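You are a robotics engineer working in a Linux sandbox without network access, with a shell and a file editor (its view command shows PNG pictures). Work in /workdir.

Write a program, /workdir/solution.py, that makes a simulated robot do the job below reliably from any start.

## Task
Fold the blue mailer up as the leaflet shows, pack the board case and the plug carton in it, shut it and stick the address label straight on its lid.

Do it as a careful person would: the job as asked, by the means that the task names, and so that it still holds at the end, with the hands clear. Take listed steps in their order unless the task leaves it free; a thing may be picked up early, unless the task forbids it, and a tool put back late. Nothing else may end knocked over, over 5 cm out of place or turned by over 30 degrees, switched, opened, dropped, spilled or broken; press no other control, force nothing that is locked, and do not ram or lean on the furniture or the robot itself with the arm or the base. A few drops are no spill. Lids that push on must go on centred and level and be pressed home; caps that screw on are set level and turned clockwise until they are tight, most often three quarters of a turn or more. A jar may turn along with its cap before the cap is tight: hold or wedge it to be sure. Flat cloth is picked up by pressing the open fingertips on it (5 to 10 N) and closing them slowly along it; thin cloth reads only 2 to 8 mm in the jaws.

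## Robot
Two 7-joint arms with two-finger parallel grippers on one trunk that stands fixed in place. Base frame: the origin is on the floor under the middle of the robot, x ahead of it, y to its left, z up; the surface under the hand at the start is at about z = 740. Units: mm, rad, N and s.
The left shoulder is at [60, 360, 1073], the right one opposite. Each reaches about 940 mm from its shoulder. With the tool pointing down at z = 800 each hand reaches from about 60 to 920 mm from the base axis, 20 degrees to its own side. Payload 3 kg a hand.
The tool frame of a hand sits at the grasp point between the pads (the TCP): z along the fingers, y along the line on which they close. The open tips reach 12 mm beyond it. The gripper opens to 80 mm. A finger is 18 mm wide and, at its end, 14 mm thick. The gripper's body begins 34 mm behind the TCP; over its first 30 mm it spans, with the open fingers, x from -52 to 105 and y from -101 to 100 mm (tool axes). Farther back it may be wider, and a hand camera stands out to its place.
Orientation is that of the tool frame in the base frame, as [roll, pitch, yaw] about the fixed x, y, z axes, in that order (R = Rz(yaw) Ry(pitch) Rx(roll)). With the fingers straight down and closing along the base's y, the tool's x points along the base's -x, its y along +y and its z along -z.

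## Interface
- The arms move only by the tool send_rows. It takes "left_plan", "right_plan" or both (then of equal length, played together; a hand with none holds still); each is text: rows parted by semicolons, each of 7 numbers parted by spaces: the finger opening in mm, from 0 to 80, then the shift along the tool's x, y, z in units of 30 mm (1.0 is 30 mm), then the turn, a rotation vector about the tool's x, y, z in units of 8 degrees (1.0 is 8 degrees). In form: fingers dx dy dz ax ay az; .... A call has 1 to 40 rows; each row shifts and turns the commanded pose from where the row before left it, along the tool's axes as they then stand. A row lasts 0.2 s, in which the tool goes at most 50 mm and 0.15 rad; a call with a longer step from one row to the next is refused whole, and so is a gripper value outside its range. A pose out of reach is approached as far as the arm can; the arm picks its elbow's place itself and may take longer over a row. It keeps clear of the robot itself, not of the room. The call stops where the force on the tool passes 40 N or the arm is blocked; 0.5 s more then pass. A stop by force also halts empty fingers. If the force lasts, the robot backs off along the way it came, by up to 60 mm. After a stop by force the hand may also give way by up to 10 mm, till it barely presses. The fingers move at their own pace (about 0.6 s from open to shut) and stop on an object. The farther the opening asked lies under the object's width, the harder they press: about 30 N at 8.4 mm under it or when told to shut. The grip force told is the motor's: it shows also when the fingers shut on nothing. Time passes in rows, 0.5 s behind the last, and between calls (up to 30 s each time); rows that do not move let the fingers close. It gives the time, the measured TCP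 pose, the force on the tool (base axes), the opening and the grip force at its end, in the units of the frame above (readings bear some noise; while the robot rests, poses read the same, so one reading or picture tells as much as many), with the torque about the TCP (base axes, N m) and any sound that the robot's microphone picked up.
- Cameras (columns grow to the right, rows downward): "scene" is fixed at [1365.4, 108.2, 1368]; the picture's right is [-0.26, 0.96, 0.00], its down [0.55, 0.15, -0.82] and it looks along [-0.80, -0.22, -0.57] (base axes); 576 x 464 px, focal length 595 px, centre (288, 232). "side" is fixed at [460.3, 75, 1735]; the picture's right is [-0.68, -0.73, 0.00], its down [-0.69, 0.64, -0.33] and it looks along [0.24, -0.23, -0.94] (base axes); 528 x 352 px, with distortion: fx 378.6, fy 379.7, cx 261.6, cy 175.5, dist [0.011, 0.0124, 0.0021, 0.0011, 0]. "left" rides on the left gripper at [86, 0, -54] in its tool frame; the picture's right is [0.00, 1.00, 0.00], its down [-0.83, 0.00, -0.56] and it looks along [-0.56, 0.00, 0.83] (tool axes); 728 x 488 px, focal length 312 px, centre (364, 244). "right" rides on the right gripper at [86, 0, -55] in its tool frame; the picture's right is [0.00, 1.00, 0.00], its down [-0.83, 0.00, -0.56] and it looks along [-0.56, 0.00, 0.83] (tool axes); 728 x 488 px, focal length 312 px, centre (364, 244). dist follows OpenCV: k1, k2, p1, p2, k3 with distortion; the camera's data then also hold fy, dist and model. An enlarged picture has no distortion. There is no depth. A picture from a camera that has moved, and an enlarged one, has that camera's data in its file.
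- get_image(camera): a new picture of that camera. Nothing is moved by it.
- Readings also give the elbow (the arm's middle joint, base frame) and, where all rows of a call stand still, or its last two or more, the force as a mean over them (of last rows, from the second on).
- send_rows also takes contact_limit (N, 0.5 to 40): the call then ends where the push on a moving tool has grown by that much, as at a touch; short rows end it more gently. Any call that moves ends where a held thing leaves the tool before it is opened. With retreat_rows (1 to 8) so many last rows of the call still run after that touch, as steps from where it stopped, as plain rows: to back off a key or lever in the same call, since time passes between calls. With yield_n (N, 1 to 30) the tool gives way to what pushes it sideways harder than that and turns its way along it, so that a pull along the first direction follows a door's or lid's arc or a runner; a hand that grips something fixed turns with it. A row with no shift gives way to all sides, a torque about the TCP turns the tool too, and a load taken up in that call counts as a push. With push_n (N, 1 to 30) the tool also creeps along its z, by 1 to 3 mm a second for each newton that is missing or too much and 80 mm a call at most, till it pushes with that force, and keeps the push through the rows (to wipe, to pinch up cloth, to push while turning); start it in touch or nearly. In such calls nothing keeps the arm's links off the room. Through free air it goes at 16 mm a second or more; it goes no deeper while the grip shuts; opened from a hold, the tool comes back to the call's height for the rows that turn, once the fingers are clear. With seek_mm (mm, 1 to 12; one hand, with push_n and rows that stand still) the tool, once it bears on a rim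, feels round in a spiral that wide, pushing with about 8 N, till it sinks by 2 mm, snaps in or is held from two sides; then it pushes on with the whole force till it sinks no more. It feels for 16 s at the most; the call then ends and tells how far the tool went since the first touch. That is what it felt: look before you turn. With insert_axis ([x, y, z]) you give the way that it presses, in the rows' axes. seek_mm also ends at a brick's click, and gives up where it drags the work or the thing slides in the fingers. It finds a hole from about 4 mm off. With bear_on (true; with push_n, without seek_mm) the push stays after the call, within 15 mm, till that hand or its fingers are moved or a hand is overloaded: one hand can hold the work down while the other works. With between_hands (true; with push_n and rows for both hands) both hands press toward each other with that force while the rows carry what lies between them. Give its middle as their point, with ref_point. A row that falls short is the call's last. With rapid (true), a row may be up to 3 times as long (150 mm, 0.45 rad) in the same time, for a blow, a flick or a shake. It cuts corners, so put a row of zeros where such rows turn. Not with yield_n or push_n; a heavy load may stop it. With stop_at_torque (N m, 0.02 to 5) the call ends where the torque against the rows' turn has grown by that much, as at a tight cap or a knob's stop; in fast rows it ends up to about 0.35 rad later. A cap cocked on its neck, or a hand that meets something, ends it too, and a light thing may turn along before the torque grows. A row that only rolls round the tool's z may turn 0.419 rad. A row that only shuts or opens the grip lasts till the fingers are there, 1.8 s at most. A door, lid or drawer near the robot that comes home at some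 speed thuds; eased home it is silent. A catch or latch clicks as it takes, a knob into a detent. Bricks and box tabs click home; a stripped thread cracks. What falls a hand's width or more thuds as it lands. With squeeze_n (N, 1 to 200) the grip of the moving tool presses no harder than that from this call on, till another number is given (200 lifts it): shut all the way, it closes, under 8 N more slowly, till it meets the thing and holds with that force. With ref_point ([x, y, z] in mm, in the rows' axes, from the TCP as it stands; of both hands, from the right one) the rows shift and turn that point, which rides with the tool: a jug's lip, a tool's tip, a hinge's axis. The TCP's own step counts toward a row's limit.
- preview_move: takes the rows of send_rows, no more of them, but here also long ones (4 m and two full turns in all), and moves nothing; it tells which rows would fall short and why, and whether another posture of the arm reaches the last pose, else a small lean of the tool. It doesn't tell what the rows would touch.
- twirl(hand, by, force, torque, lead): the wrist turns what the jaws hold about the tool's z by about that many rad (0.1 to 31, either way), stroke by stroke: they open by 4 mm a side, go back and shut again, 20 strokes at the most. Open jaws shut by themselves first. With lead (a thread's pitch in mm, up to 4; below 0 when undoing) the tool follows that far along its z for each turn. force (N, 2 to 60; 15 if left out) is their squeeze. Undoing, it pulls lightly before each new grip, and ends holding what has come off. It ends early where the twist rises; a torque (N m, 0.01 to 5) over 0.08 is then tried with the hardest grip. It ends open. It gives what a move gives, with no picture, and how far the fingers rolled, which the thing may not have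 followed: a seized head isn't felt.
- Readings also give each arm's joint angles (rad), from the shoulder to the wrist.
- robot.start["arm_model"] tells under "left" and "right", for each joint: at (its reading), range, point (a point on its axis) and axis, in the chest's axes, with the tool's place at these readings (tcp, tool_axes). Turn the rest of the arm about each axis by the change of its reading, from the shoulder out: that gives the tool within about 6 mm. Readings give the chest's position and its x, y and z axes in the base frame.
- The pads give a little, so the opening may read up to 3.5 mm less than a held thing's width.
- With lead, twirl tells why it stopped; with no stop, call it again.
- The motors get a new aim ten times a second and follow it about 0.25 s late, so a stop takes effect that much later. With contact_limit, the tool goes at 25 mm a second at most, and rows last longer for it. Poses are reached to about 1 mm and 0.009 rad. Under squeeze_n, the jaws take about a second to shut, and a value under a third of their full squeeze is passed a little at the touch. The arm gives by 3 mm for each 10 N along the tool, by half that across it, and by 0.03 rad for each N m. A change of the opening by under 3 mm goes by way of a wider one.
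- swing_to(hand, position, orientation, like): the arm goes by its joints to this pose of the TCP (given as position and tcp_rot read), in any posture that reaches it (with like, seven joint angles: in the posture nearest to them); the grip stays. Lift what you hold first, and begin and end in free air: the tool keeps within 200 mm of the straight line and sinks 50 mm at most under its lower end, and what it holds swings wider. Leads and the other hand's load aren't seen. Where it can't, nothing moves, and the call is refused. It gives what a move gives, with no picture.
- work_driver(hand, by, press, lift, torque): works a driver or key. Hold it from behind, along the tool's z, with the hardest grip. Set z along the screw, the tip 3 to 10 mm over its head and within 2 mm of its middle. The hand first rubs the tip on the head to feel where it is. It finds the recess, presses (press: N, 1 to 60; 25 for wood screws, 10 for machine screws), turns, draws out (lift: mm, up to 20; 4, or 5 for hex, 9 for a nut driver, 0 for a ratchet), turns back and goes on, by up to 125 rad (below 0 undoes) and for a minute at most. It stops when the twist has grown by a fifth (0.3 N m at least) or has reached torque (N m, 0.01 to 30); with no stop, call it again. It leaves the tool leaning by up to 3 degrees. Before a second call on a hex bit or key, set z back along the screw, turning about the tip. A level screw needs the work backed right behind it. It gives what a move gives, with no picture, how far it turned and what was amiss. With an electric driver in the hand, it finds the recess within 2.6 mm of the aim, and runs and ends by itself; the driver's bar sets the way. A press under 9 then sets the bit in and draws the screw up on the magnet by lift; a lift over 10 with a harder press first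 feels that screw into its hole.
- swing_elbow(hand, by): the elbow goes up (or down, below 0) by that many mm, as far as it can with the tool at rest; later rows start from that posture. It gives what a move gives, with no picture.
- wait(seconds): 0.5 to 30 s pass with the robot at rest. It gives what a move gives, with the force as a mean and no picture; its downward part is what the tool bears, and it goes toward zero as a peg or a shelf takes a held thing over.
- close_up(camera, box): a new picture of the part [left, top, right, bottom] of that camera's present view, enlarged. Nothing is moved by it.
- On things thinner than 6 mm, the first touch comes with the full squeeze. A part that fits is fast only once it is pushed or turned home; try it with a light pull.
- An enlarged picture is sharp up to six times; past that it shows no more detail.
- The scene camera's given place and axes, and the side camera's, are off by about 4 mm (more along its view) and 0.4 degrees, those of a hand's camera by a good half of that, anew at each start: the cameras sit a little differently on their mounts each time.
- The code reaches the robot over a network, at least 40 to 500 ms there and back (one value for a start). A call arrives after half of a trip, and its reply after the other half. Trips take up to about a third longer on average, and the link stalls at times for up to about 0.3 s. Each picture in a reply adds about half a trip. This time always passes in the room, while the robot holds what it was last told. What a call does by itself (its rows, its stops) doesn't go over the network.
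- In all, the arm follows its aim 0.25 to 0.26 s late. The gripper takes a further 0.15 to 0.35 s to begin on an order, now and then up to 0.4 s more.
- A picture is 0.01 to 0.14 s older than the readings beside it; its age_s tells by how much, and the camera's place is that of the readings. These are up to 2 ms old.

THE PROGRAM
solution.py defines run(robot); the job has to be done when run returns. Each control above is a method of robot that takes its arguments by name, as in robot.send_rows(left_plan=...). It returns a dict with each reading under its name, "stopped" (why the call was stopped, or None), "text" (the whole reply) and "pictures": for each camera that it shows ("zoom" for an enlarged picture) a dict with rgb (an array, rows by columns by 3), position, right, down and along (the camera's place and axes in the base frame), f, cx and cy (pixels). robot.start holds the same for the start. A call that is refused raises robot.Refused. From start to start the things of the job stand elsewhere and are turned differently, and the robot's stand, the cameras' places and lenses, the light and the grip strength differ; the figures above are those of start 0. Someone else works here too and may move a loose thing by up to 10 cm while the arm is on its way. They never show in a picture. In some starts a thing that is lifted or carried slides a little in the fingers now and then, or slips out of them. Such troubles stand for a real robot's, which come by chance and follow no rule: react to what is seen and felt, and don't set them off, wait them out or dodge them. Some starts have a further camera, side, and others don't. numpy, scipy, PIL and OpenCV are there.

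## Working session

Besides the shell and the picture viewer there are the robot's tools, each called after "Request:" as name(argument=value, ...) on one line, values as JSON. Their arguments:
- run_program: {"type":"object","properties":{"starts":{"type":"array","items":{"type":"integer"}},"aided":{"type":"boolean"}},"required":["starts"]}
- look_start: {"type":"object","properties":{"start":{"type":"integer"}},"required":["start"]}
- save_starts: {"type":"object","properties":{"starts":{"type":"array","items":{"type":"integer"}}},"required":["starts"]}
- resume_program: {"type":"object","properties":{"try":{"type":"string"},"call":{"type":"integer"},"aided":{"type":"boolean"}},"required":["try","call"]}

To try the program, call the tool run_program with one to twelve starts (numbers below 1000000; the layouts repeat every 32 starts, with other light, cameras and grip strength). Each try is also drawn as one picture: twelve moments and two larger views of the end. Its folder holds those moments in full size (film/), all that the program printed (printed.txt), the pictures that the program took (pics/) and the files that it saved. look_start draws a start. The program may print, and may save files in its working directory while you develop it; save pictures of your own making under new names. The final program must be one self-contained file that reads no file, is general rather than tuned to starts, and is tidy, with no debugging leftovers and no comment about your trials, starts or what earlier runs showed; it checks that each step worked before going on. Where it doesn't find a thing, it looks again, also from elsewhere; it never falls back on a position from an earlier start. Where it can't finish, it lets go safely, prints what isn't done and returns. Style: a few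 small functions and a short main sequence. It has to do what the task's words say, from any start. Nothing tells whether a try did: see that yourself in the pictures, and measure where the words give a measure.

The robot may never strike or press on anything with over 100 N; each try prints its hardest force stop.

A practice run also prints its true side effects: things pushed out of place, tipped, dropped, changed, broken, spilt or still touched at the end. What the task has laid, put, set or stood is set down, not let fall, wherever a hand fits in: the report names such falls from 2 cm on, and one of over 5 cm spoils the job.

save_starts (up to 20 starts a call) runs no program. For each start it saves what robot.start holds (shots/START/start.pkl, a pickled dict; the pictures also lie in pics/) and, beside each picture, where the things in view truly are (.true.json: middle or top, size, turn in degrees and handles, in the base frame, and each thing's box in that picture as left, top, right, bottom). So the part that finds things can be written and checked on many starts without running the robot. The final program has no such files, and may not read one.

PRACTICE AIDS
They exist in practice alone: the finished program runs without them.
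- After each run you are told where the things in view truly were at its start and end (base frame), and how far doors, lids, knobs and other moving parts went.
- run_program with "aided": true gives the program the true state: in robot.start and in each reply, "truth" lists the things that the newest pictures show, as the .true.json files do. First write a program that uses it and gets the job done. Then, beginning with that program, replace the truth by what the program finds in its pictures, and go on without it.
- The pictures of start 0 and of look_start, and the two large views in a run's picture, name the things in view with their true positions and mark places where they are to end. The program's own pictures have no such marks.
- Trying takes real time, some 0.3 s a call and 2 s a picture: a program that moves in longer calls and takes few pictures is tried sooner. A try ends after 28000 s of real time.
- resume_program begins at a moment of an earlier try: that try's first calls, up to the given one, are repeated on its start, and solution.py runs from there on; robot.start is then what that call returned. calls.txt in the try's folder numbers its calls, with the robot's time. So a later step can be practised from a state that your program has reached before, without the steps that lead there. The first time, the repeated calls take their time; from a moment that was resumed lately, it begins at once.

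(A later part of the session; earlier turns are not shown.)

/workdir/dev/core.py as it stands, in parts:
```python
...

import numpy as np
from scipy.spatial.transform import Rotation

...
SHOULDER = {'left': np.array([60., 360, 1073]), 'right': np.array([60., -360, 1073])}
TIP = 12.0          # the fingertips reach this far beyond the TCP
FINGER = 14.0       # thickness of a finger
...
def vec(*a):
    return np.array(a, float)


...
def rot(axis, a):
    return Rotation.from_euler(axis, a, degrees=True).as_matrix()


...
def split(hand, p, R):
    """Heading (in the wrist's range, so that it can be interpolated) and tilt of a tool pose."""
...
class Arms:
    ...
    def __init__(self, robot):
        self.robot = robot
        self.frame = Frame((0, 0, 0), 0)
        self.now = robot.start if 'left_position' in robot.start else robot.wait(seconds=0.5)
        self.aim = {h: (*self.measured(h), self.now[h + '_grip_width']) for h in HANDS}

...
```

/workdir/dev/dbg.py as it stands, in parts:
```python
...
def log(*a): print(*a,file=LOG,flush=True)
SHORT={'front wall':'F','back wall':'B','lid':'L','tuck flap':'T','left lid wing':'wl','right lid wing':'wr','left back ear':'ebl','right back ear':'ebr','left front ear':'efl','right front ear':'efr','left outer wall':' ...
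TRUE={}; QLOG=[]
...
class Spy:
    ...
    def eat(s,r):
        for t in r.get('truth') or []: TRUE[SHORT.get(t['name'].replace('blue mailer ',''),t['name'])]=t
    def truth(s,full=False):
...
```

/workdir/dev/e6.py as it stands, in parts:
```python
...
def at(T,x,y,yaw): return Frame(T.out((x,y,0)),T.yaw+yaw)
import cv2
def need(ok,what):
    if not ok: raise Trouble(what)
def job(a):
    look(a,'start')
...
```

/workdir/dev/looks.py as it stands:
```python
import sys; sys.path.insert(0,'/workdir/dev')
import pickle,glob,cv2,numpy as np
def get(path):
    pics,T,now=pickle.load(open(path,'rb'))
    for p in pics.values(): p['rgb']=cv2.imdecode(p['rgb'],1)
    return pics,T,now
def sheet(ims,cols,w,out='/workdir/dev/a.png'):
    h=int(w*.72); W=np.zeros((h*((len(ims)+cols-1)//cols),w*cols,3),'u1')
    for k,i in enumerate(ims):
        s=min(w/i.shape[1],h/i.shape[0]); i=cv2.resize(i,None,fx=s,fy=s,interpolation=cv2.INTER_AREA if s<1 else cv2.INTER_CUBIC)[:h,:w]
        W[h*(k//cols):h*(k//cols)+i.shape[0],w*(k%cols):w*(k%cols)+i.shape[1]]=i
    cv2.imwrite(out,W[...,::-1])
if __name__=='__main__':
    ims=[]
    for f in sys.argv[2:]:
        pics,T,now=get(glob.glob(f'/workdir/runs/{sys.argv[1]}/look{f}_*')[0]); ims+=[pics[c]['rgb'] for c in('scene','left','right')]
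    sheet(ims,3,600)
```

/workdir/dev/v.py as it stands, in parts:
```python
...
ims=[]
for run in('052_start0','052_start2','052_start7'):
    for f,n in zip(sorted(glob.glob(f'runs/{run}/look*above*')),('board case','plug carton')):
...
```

View /workdir/dev/a.png

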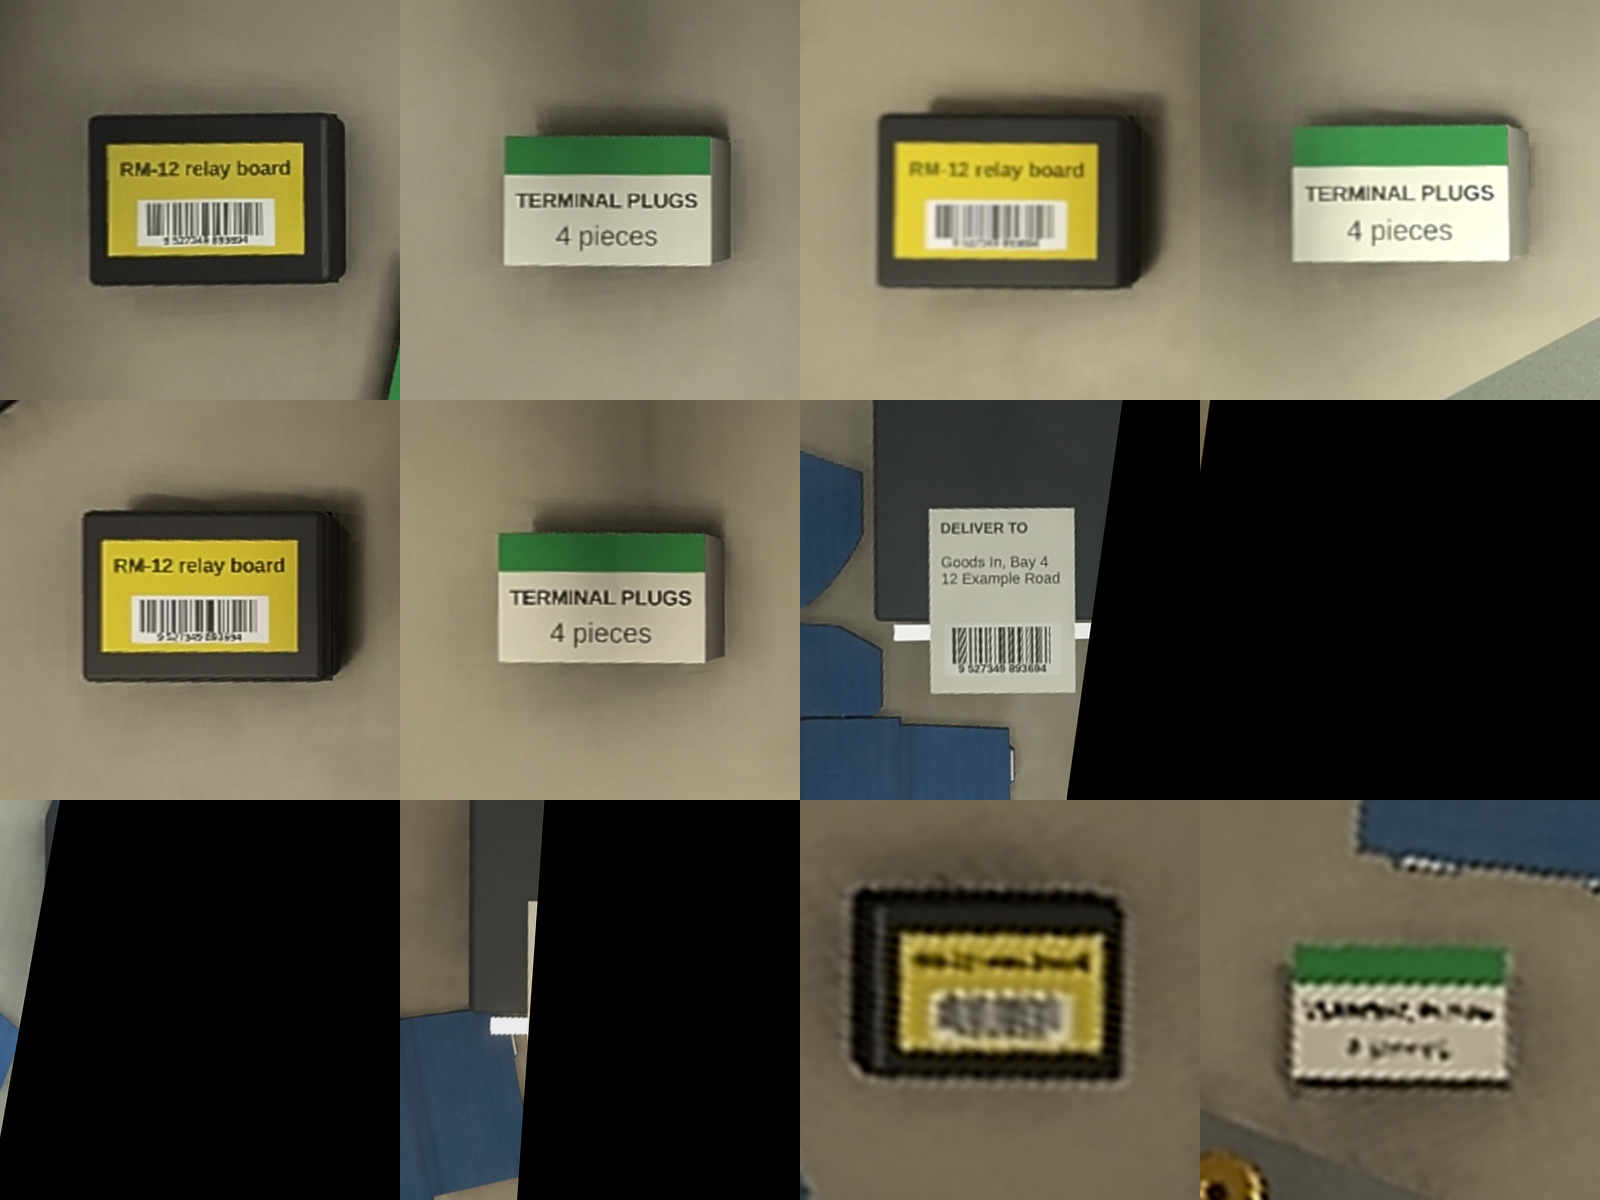

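```bash
cd /workdir && cat > dev/eyes.py <<'E'


# ---------------------------------------------------------------- the mailer's shape
# Box frame: origin under the middle of the floor, y toward the front wall. Outlines are those of the flat blank.

def mirror(half):
    return half + [(-x, y) for x, y in half[::-1]]


PANELS = {      # name: the panel it hangs on, a point of its crease, the crease's direction, outline
    'floor': (None, (0, 0), (1, 0), mirror([(93.3, -56.3), (93.3, 56.3)])),
    'front': ('floor', (0, 56.3), (1, 0), mirror([(90, 56.3), (90, 114.5), (11, 114.5), (8, 107), (2, 104)])),
    'back': ('floor', (0, -56.3), (-1, 0), mirror([(90, -116), (90, -56.3)])),
    'lid': ('back', (0, -116), (-1, 0), mirror([(82, -225), (82, -116)])),
    'flap': ('lid', (0, -225), (-1, 0), mirror([(56, -275), (66, -272), (73, -264), (76.5, -252), (76.5, -225)]))}
for s in (1, -1):
    for name, parent, x, outline in (
            ('front ear', 'front', 90, [(90, 59), (141, 59), (141, 97), (116, 110), (90, 112)]),
            ('back ear', 'back', 90, [(90, -112), (116, -110), (141, -97), (141, -59), (90, -59)]),
            ('wing', 'lid', 82, [(82, -216), (131, -198), (131, -163), (123, -141), (105, -124), (82, -117)]),
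            ('side', 'floor', 93.3, [(93.3, -57), (152.4, -57), (152.4, 57), (93.3, 57)]),
            ('rim', ('side', s), 152.4, [(152.4, -57), (158.5, -57), (158.5, 57), (152.4, 57)]),
            ('lining', ('rim', s), 158.5, [(158.5, -53), (214, -50), (214, 50), (158.5, 53)])):
        PANELS[name, s] = (parent, (s * x, 0), (0, -s), [(s * x, y) for x, y in outline[::s]])
CARD = 3.0


def trace(outline):
    """Points along a counterclockwise outline, each with its direction."""
    points, tangents = [], []
    for a, b in zip(outline, np.roll(outline, -1, 0)):
        n = int(np.linalg.norm(b - a) / 5) + 1
        points += [(*(a + (b - a) * (k + .5) / n), CARD / 2) for k in range(n)]
        tangents += [(*(b - a) / np.linalg.norm(b - a), 0)] * n
    return np.array(points), np.array(tangents)


TRACES = {name: trace(np.array(panel[3], float)) for name, panel in PANELS.items()}
CUTS = np.cumsum([len(points) for points, _ in TRACES.values()])[:-1]


def outlines(shape):
    """Points on all panels' outlines, with tangents and face normals, for the given place and crease angles."""
    placed, parts = {None: (rot('z', shape['yaw']), vec(shape['x'], shape['y'], TABLE))}, []
    for name, (parent, point, axis, _) in PANELS.items():
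        turn, point = cv2.Rodrigues(np.radians(shape.get(name, 0)) * vec(*axis, 0))[0], vec(*point, CARD / 2)
        R, t = placed[parent]
        R, t = placed[name] = R @ turn, t + R @ (point - turn @ point)
        points, tangents = TRACES[name]
        parts.append((points @ R.T + t, tangents @ R.T, np.tile(R[:, 2], (len(points), 1))))
    return [np.vstack(column) for column in zip(*parts)]


# ---------------------------------------------------------------- pictures

class View:
    """A picture with its camera; fix corrects the camera's place (mm) and axes (degrees)."""

    def __init__(self, camera, picture, fix=np.zeros(6)):
        self.camera, self.picture = camera, picture
        self.rgb = picture['rgb'].astype(np.float32)
        self.correct(fix)
        r, g, b = cv2.split(cv2.GaussianBlur(self.rgb, (0, 0), .8))
        self.tint = b - r
        self.blue = ((b > 1.45 * r + 8) & (b > 1.05 * g + 4)).astype(np.float32)
        self.small = self.blue[2::5, 2::5] > 0

    def correct(self, fix):
        axes = np.array([self.picture[k] for k in ('right', 'down', 'along')], float)
        self.origin = self.picture['position'] + fix[:3] @ axes
        self.axes = cv2.Rodrigues(np.radians(fix[3:]))[0] @ axes

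    def project(self, points):
        q = (points - self.origin) @ self.axes.T
        return self.picture['f'] * q[..., :2] / np.maximum(q[..., 2:], 2) + (self.picture['cx'] - .5, self.picture['cy'] - .5)

    def shows(self, uv):
        return ((uv >= 0) & (uv <= np.array(self.blue.shape[::-1]) - 1)).all(-1)

    def faces(self, points, normals):
        """The outlines moved to the card's faces that are turned to the camera."""
        return points + CARD / 2 * normals * np.sign(((self.origin - points) * normals).sum(1, keepdims=True))

    def silhouette(self, points, scale=1):
        mask = np.zeros(self.blue[scale // 2::scale, scale // 2::scale].shape, np.uint8)
        uv = np.clip((self.project(points) - scale // 2) / scale, -9000, 9000)
        for polygon in np.split(np.int32(16 * uv), CUTS):
            cv2.fillPoly(mask, [polygon], 1, shift=4)
        return mask

    def edges(self, shape, reach):
        """Looks across the expected silhouette, up to reach mm, for the place where blue ends.
        Gives the points tried, and for those found their numbers, image points, normals and tolerances."""
        points, tangents, normals = outlines(shape)
        points = self.faces(points, normals)
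        uv = self.project(points)
        along = self.project(points + tangents) - uv
        out = along[:, ::-1] * (1, -1) / (np.linalg.norm(along, axis=1, keepdims=True) + 1e-9)
        out *= np.sign((out * (self.project(points + np.cross(tangents, normals)) - uv)).sum(1, keepdims=True))
        depth = (points - self.origin) @ self.axes[2]
        scale = self.picture['f'] / np.maximum(depth, 30)
        mask = self.silhouette(points).astype(np.float32)
        i = np.flatnonzero((depth > 30) & self.shows(uv - 5 * out) & self.shows(uv + 5 * out) & (pick(mask, uv - 3 * out) > .5)
                           & (pick(mask, uv + 2 * out) + pick(mask, uv + (2 + scale[:, None] * 1.5) * out) < .5))
        if not len(i):
            return 0, i, uv[i], out[i], scale[i]
        offsets = np.linspace(-1, 1, 41) * (reach * scale[i, None] + 2)

        def across(image, shift):
            return pick(image, uv[i, None] + (offsets + shift)[..., None] * out[i, None])
        drop = (across(self.tint, -.7) - across(self.tint, .7)) * (across(self.blue, -3) > .6) * (across(self.blue, 2.5) < .4)
        best = np.argmax(drop * np.hanning(61)[10:51], 1)
        rows, near = np.arange(len(i)), np.abs(offsets - offsets[np.arange(len(i)), best, None]) < 1.5
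        shift = (offsets * drop * near).sum(1) / ((drop * near).sum(1) + 1e-9)
        found = drop[rows, best] > 3
        return len(i), i[found], (uv[i] + shift[:, None] * out[i])[found], out[i][found], np.hypot(.4, .4 * scale[i])[found]


def pick(image, uv):
    grid = np.float32(uv).reshape(len(uv), -1, 2)
    return cv2.remap(image, grid, None, cv2.INTER_LINEAR).reshape(uv.shape[:-1] + image.shape[2:])


def mismatch(views, shape):
    """How badly the shape's silhouette covers the blue. Blue that is missing counts less: an arm may hide it."""
    points, cost = outlines(shape)[0], 0
    for view in views:
        drawn = view.silhouette(points, 5) > 0
        cost += ((view.small & ~drawn).sum() + .4 * (drawn & ~view.small).sum()) / max(view.small.sum(), 400)
    return cost


def rough_fit(views, shape, doubt):
    """Shifts place and angles, in ever smaller steps, while the silhouette gets better."""
    def cost(s):
        return mismatch(views, s) + .004 * sum(abs(s[k] - shape[k]) / doubt[k] for k in doubt)
    best, lowest = shape, cost(shape)
    for step in (4, 2, 1, .5, .25):
        for _ in range(8):
            before = lowest
            for key in doubt:
                for sign in (1, -1):
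                    trial = {**best, key: best[key] + sign * step * doubt[key]}
                    if (c := cost(trial)) < lowest:
                        best, lowest = trial, c
            if lowest == before:
                break
    return best


def fine_fit(views, shape, doubt, fixes=None, reaches=(8, 4, 2)):
    """Fits the shape, and with fixes also the cameras, to the blue's edges. Gives it and the share of edges that agree."""
    keys, cameras = list(doubt), list(fixes or ())
    spread = np.concatenate([[doubt[k] for k in keys]] + [CAMERA_DOUBT[c] for c in cameras])

    def unpack(z):
        z = z * spread
        for camera, fix in zip(cameras, z[len(keys):].reshape(-1, 6)):
            fixes[camera] = fix
            for view in views:
                if view.camera == camera:
                    view.correct(fix)
        return {**shape, **{k: shape[k] + dz for k, dz in zip(keys, z)}}

    def errors(z):
        points, _, normals = outlines(unpack(z))
        return np.concatenate([((view.project(view.faces(points[i], normals[i])) - uv) * out).sum(1) / tolerance
                               for view, (_, i, uv, out, tolerance) in zip(views, found)])
    z = np.zeros(len(spread))
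    for reach in reaches:
        found = [view.edges(unpack(z), reach) for view in views]
        z = least_squares(lambda z: np.r_[errors(z), 3 * z], z, loss='cauchy', f_scale=reach / 2, max_nfev=8).x
    return unpack(z), (np.abs(errors(z)) < 2.5).sum() / max(sum(f[0] for f in found), 150)
E
python3 - <<'E'
s=open('/workdir/dev/core.py').read()
s=s.replace("import numpy as np\nfrom scipy.spatial","import cv2\nimport numpy as np\nfrom scipy.optimize import least_squares\nfrom scipy.spatial")
s=s.replace("TIP = 12.0 ","TABLE = 740.0\nTIP = 12.0 ")
open('/workdir/dev/core.py','w').write(s)
s=open('/workdir/dev/eyes.py').read()
s=s.replace("CARD = 3.0\n","CARD = 3.0\nCAMERA_DOUBT = {'scene': vec(5, 5, 9, .4, .4, .4), 'left': vec(3, 3, 3, .3, .3, .3), 'right': vec(3, 3, 3, .3, .3, .3)}\n")
open('/workdir/dev/eyes.py','w').write(s)
E
cat > dev/vt.py <<'E'
from looks import *
import time
for f in('core','eyes'): exec(open(f'/workdir/dev/{f}.py').read())
np.set_printoptions(precision=1,suppress=True,linewidth=200)
NAMES={'F':'front','B':'back','L':'lid','T':'flap'}
for n,s in(('l',1),('r',-1)): NAMES.update({'ef'+n:('front ear',s),'eb'+n:('back ear',s),'w'+n:('wing',s),'O'+n:('side',s),'T'+n:('rim',s),'I'+n:('lining',s)})
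def true_shape(T):
    t=T['blue mailer']; return dict(x=t['centre'][0],y=t['centre'][1],yaw=t['yaw']%360-180,**{}) | {v:(T[k]['now'] if k in T else 0) for k,v in NAMES.items()}
def look(run,tag): return [get(f) for f in sorted(glob.glob(f'/workdir/runs/{run}/look*{tag}*.pkl'))]
CAMS=('scene','left','right')
def draw(v,shape,reach=2):
    im=v.rgb.astype('u1').copy(); n,i,uv,out,tol=v.edges(shape,reach); P,_,N=outlines(shape)
    for p in v.project(v.faces(P,N)):
        if abs(p).max()<2000: cv2.circle(im,tuple(np.int32(p*4)),3,(255,0,0),-1,shift=2)
    for p in uv: cv2.circle(im,tuple(np.int32(p*4)),4,(0,255,0),-1,shift=2)
    return im
def calibrate(run):
    L=look(run,'cal')+look(run,'start'); views=[View(c,p[c]) for p,_,_ in L for c in CAMS]; fixes={c:np.zeros(6) for c in CAMS}
    t=time.time(); sh,q=fine_fit(views,true_shape(L[0][1]),dict(x=50,y=50,yaw=10),fixes,(14,8,4,2,2))
    print(run,[round(sh[k],2) for k in('x','y','yaw')],[true_shape(L[0][1])[k] for k in('x','y','yaw')],'q',round(q,2),{c:np.round(f,2).tolist() for c,f in fixes.items()},round(time.time()-t,1))
    return views,sh,fixes
if __name__=='__main__':
    acc=[]
    for run in('052_start0','052_start2','052_start7','052_start12'):
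        views,sh,fixes=calibrate(run); P,Tn,N=outlines(sh)
        for v in views:
            if v.camera=='scene': continue
            n,i,uv,out,tol=v.edges(sh,4); F=v.faces(P,N); e=((uv-v.project(F[i]))*out).sum(1); o=np.cross(Tn,N)[i]; k=((v.project(F[i]+o)-v.project(F[i]))*out).sum(1)
            acc+=[(a,b) for a,b,c in zip(i,e/k,k) if c>.6]
    acc=np.array(acc); P0,T0,N0=outlines(dict(x=0,y=0,yaw=0))
    last=None;row=[]
    for j in range(len(P0)+1):
        if j==len(P0) or last is None or (T0[j]!=T0[last]).any():
            if any(np.isfinite(row)): print(list(PANELS)[np.searchsorted(CUTS,last,'right')],P0[last,:2],P0[j-1,:2],np.array(row)[::max(1,len(row)//7)])
            last=j;row=[]
        m=acc[acc[:,0]==j,1]; row.append(np.median(m) if len(m)>2 else np.nan)
E
python3 dev/vt.py
```

```text
052_start0 [np.float64(618.31), np.float64(-43.45), np.float64(8.53)] [619.0, -42.0, 9.0] q 0.89 {'scene': [-3.35, -3.24, 10.95, 0.03, -0.12, -0.13], 'left': [-3.46, -1.4, 0.56, 0.32, 0.09, -0.29], 'right': [2.84, 0.6, -0.75, 0.15, 0.53, 0.08]} 3.0
052_start2 [np.float64(585.53), np.float64(-33.4), np.float64(18.53)] [586.0, -33.0, 19.0] q 0.87 {'scene': [-4.87, -1.49, 4.82, -0.1, -0.17, -0.01], 'left': [1.45, -2.28, 5.16, 0.32, 0.25, -0.01], 'right': [2.58, -1.12, 2.61, 0.15, 0.07, 0.16]} 2.6
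052_start7 [np.float64(584.27), np.float64(-74.15), np.float64(-4.25)] [585.0, -74.0, -4.0] q 0.89 {'scene': [0.96, -4.9, 8.93, -0.06, 0.32, -0.18], 'left': [-0.48, -0.76, 2.94, -0.48, -0.08, 0.0], 'right': [1.97, 1.28, -0.59, -0.08, -0.17, 0.21]} 2.9
052_start12 [np.float64(586.7), np.float64(35.3), np.float64(-3.14)] [587.0, 36.0, -3.0] q 0.89 {'scene': [2.75, 2.99, 10.89, -0.32, 0.06, 0.07], 'left': [-3.51, 3.48, -3.49, 0.2, 0.0, -0.22], 'right': [-0.14, -0.3, -0.47, -0.13, -0.0, 0.03]} 3.0
floor [90.8 56.3] [-90.8  56.3] [0.8 nan nan nan nan nan nan nan]
front [90.  58.7] [ 90.  112.1] [-0.5  nan  nan  nan  nan  nan  nan  nan  nan  nan  nan  0.8]
front [ 87.5 114.5] [ 13.5 114.5] [-0.   0.   0.  -0.   0.1  0.1  0.1 -0. ]
front [ 10.2 112.6] [  8.8 108.9] [-0.4 -0. ]
front [  6.5 106.2] [  3.5 104.8] [-0.2 -0.1]
front [  0. 104.] [  0. 104.] [-0.]
front [ -3.5 104.8] [ -6.5 106.2] [0.1 0.3]
front [ -8.8 108.9] [-10.2 112.6] [0.3 0.1]
front [-13.5 114.5] [-87.5 114.5] [ 0.   0.   0.   0.   0.   0.2 -0.3 -0.2]
front [-90.  112.1] [-90.   58.7] [-0.9  nan  nan  nan  nan  nan  nan  nan  nan  nan  nan -0. ]
back [  90.  -113.5] [ 90.  -58.8] [-0.9  nan  nan  nan  nan  nan  nan  nan  nan  nan  nan -0.6]
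back [-90.  -58.8] [ -90.  -113.5] [-0.3  nan  nan  nan  nan  nan  nan  nan  nan  nan  nan -0.8]
lid [  82.  -222.5] [  82.  -118.5] [-1.1  nan  nan  nan  nan  nan  nan  nan]
lid [ -82.  -118.5] [ -82.  -222.5] [ nan  nan  nan  nan  nan  nan  nan -3.5]
lid [ -79.5 -225. ] [  79.5 -225. ] [-1.4  nan  nan  nan  nan  nan  nan  nan -1.8]
flap [  57.7 -274.5] [  64.3 -272.5] [0.2 0.4 0.3]
flap [  67.2 -270.7] [  71.8 -265.3] [0.7 1.3 1.5]
flap [  73.6 -262. ] [  75.9 -254. ] [1.2 1.4 0.9]
flap [  76.5 -249.8] [  76.5 -227.2] [0.1 0.3 0.4 0.3 0.  0. ]
flap [ -76.5 -227.2] [ -76.5 -249.8] [0.4 0.3 0.2 0.2 0.2 0.1]
flap [ -75.9 -254. ] [ -73.6 -262. ] [0.7 0.6 0.6]
flap [ -71.8 -265.3] [ -67.2 -270.7] [ 0.5  0.5 -0. ]
flap [ -64.3 -272.5] [ -57.7 -274.5] [0.  0.3 0. ]
flap [ -53.6 -275. ] [138.7  59. ] [ 0.   0.1 -0.1 -0.1 -0.1  0.   nan  nan  nan]
('front ear', 1) [141.   61.4] [141.   94.6] [-1.5  0.4  0.3  0.4  0.3  0.4  0.4  0.3]
('front ear', 1) [138.9  98.1] [118.1 108.9] [0.  0.4 0.7 0.9 1.1 0.9]
('front ear', 1) [113.8 110.2] [ 92.2 111.8] [0.8 0.8 0.6 0.5 0.5 0.5]
('back ear', 1) [  92.2 -111.8] [ 113.8 -110.2] [0.3 0.  0.3 0.1 0.1 0.3]
('back ear', 1) [ 118.1 -108.9] [138.9 -98.1] [ 0.2  0.  -0.  -0.1 -0.4 -0.6]
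('back ear', 1) [141.  -94.6] [141.  -61.4] [-0.1  0.   0.1  0.   0.2  0.   0.3 -1.1]
('wing', 1) [  84.2 -215.2] [ 128.8 -198.8] [0.2 0.3 0.4 0.6 0.5 0.6 0.6 0.7 0.6 0.6 0.1]
('wing', 1) [ 131.  -195.8] [ 131.  -165.2] [-0.4 -0.3 -0.3 -0.3 -0.3 -0.3 -0.3 -0.3]
('wing', 1) [ 130.2 -160.8] [ 123.8 -143.2] [-0.5 -1.3 -2.1 -3.1 -4.1]
('wing', 1) [ 121.2 -139.3] [ 106.8 -125.7] [-4.2 -3.4 -2.9 -2.6 -2.3]
('wing', 1) [ 102.7 -123.3] [  84.3 -117.7] [-2.1 -0.5  0.4  1.2  nan]
('side', 1) [ 95.8 -57. ] [149.9 -57. ] [ nan  nan  nan  nan  nan  nan  nan  nan  nan  0.2  0.1 -0.4]
('side', 1) [149.9  57. ] [95.8 57. ] [-0.1  0.4  0.6  nan  nan  nan  nan  nan  nan  nan  nan  nan]
('rim', 1) [153.9 -57. ] [157. -57.] [-3.5 -3.9]
('rim', 1) [158.5 -54.5] [158.5  54.5] [-4.7  nan  nan  nan  nan  nan  nan  nan]
('rim', 1) [157.  57.] [153.9  57. ] [-3.4 -3. ]
('lining', 1) [160.8 -52.9] [211.7 -50.1] [-0.  -0.   0.   0.   0.   0.   0.3  0.   0.   0.   0.  -0.1]
('lining', 1) [214.  -47.6] [214.   47.6] [-0.2  0.8  0.7 -0.1 -0.2  0.8  1.2]
('lining', 1) [211.7  50.1] [160.8  52.9] [-0.4  0.1  0.2  0.3  0.1  0.1  0.2  0.4  0.3  0.2  0.3  0.3]
('front ear', -1) [-92.2 111.8] [-113.8  110.2] [0.6 0.3 0.4 0.6 0.6 0.7]
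('front ear', -1) [-118.1  108.9] [-138.9   98.1] [ 0.7  0.6  0.3  0.3  0.2 -0.1]
('front ear', -1) [-141.    94.6] [-141.    61.4] [ 0.   0.3  0.3  0.3 -0.  -0.  -0.4 -1.1]
('back ear', -1) [-141.   -61.4] [-141.   -94.6] [-1.1  0.   0.2  0.2  0.1  0.1  0.   0. ]
('back ear', -1) [-138.9  -98.1] [-118.1 -108.9] [-0.3 -0.1  0.   0.   0.1  0.4]
('back ear', -1) [-113.8 -110.2] [ -92.2 -111.8] [0.2 0.3 0.2 0.  0.  0. ]
('wing', -1) [ -84.3 -117.7] [-102.7 -123.3] [ nan  0.8  0.5 -0.4 -2. ]
('wing', -1) [-106.8 -125.7] [-121.2 -139.3] [-2.2 -2.3 -2.5 -3.2 -4.1]
('wing', -1) [-123.8 -143.2] [-130.2 -160.8] [-3.8 -2.8 -2.  -1.2 -0.4]
('wing', -1) [-131.  -165.2] [-131.  -195.8] [-0.  -0.1 -0.  -0.  -0.3 -0.1 -0.2 -0.3]
('wing', -1) [-128.8 -198.8] [ -84.2 -215.2] [0.2 0.2 0.4 0.4 0.3 0.3 0.3 0.2 0.3 0.3 0.1]
('side', -1) [-95.8  57. ] [-149.9   57. ] [nan nan nan nan nan nan nan nan nan nan 0.6 0.4]
('side', -1) [-149.9  -57. ] [-95.8 -57. ] [-0.   0.3  0.2  nan  nan  nan  nan  nan  nan  nan  nan  nan]
('rim', -1) [-153.9   57. ] [-157.   57.] [-3.6 -3.6]
('rim', -1) [-158.5   54.5] [-158.5  -54.5] [-1.7  nan  nan  nan  nan  nan  nan  nan]
('rim', -1) [-157.  -57.] [-153.9  -57. ] [-3.6 -3.3]
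('lining', -1) [-160.8   52.9] [-211.7   50.1] [0.3 0.3 0.3 0.3 0.3 0.3 0.4 0.4 0.3 0.3 0.3 0.3]
('lining', -1) [-214.    47.6] [-214.   -47.6] [-0.2  0.8  0.6 -0.1 -0.   1.   1.3]
('lining', -1) [-211.7  -50.1] [-160.8  -52.9] [nan 0.4 0.  0.  0.2 0.1 0.3 0.1 0.  0.3 0.2 0.1]
```

```bash
cd /workdir && ls && wc -l dev/*.py && cat mk
```

```text
__pycache__
dev
lg
mk
pics
runs
shots
solution.py
start0
   17 dev/c1.py
    6 dev/c2.py
   25 dev/c3.py
   19 dev/c4.py
   33 dev/clear.py
  185 dev/core.py
   70 dev/dbg.py
   14 dev/e1.py
   21 dev/e2.py
   21 dev/e3.py
   31 dev/e4.py
   20 dev/e5.py
   73 dev/e6.py
  174 dev/eyes.py
   34 dev/ik.py
  311 dev/job.py
  271 dev/job_v1.py
   29 dev/lay.py
  101 dev/lib0.py
   17 dev/looks.py
   59 dev/model.py
    8 dev/mont.py
   19 dev/summ.py
   17 dev/v.py
   36 dev/vt.py
 1611 total
#!/bin/bash
cd /workdir; cat dev/core.py dev/job.py dev/dbg.py dev/$1.py > solution.py; python3 -m py_compile solution.py
```

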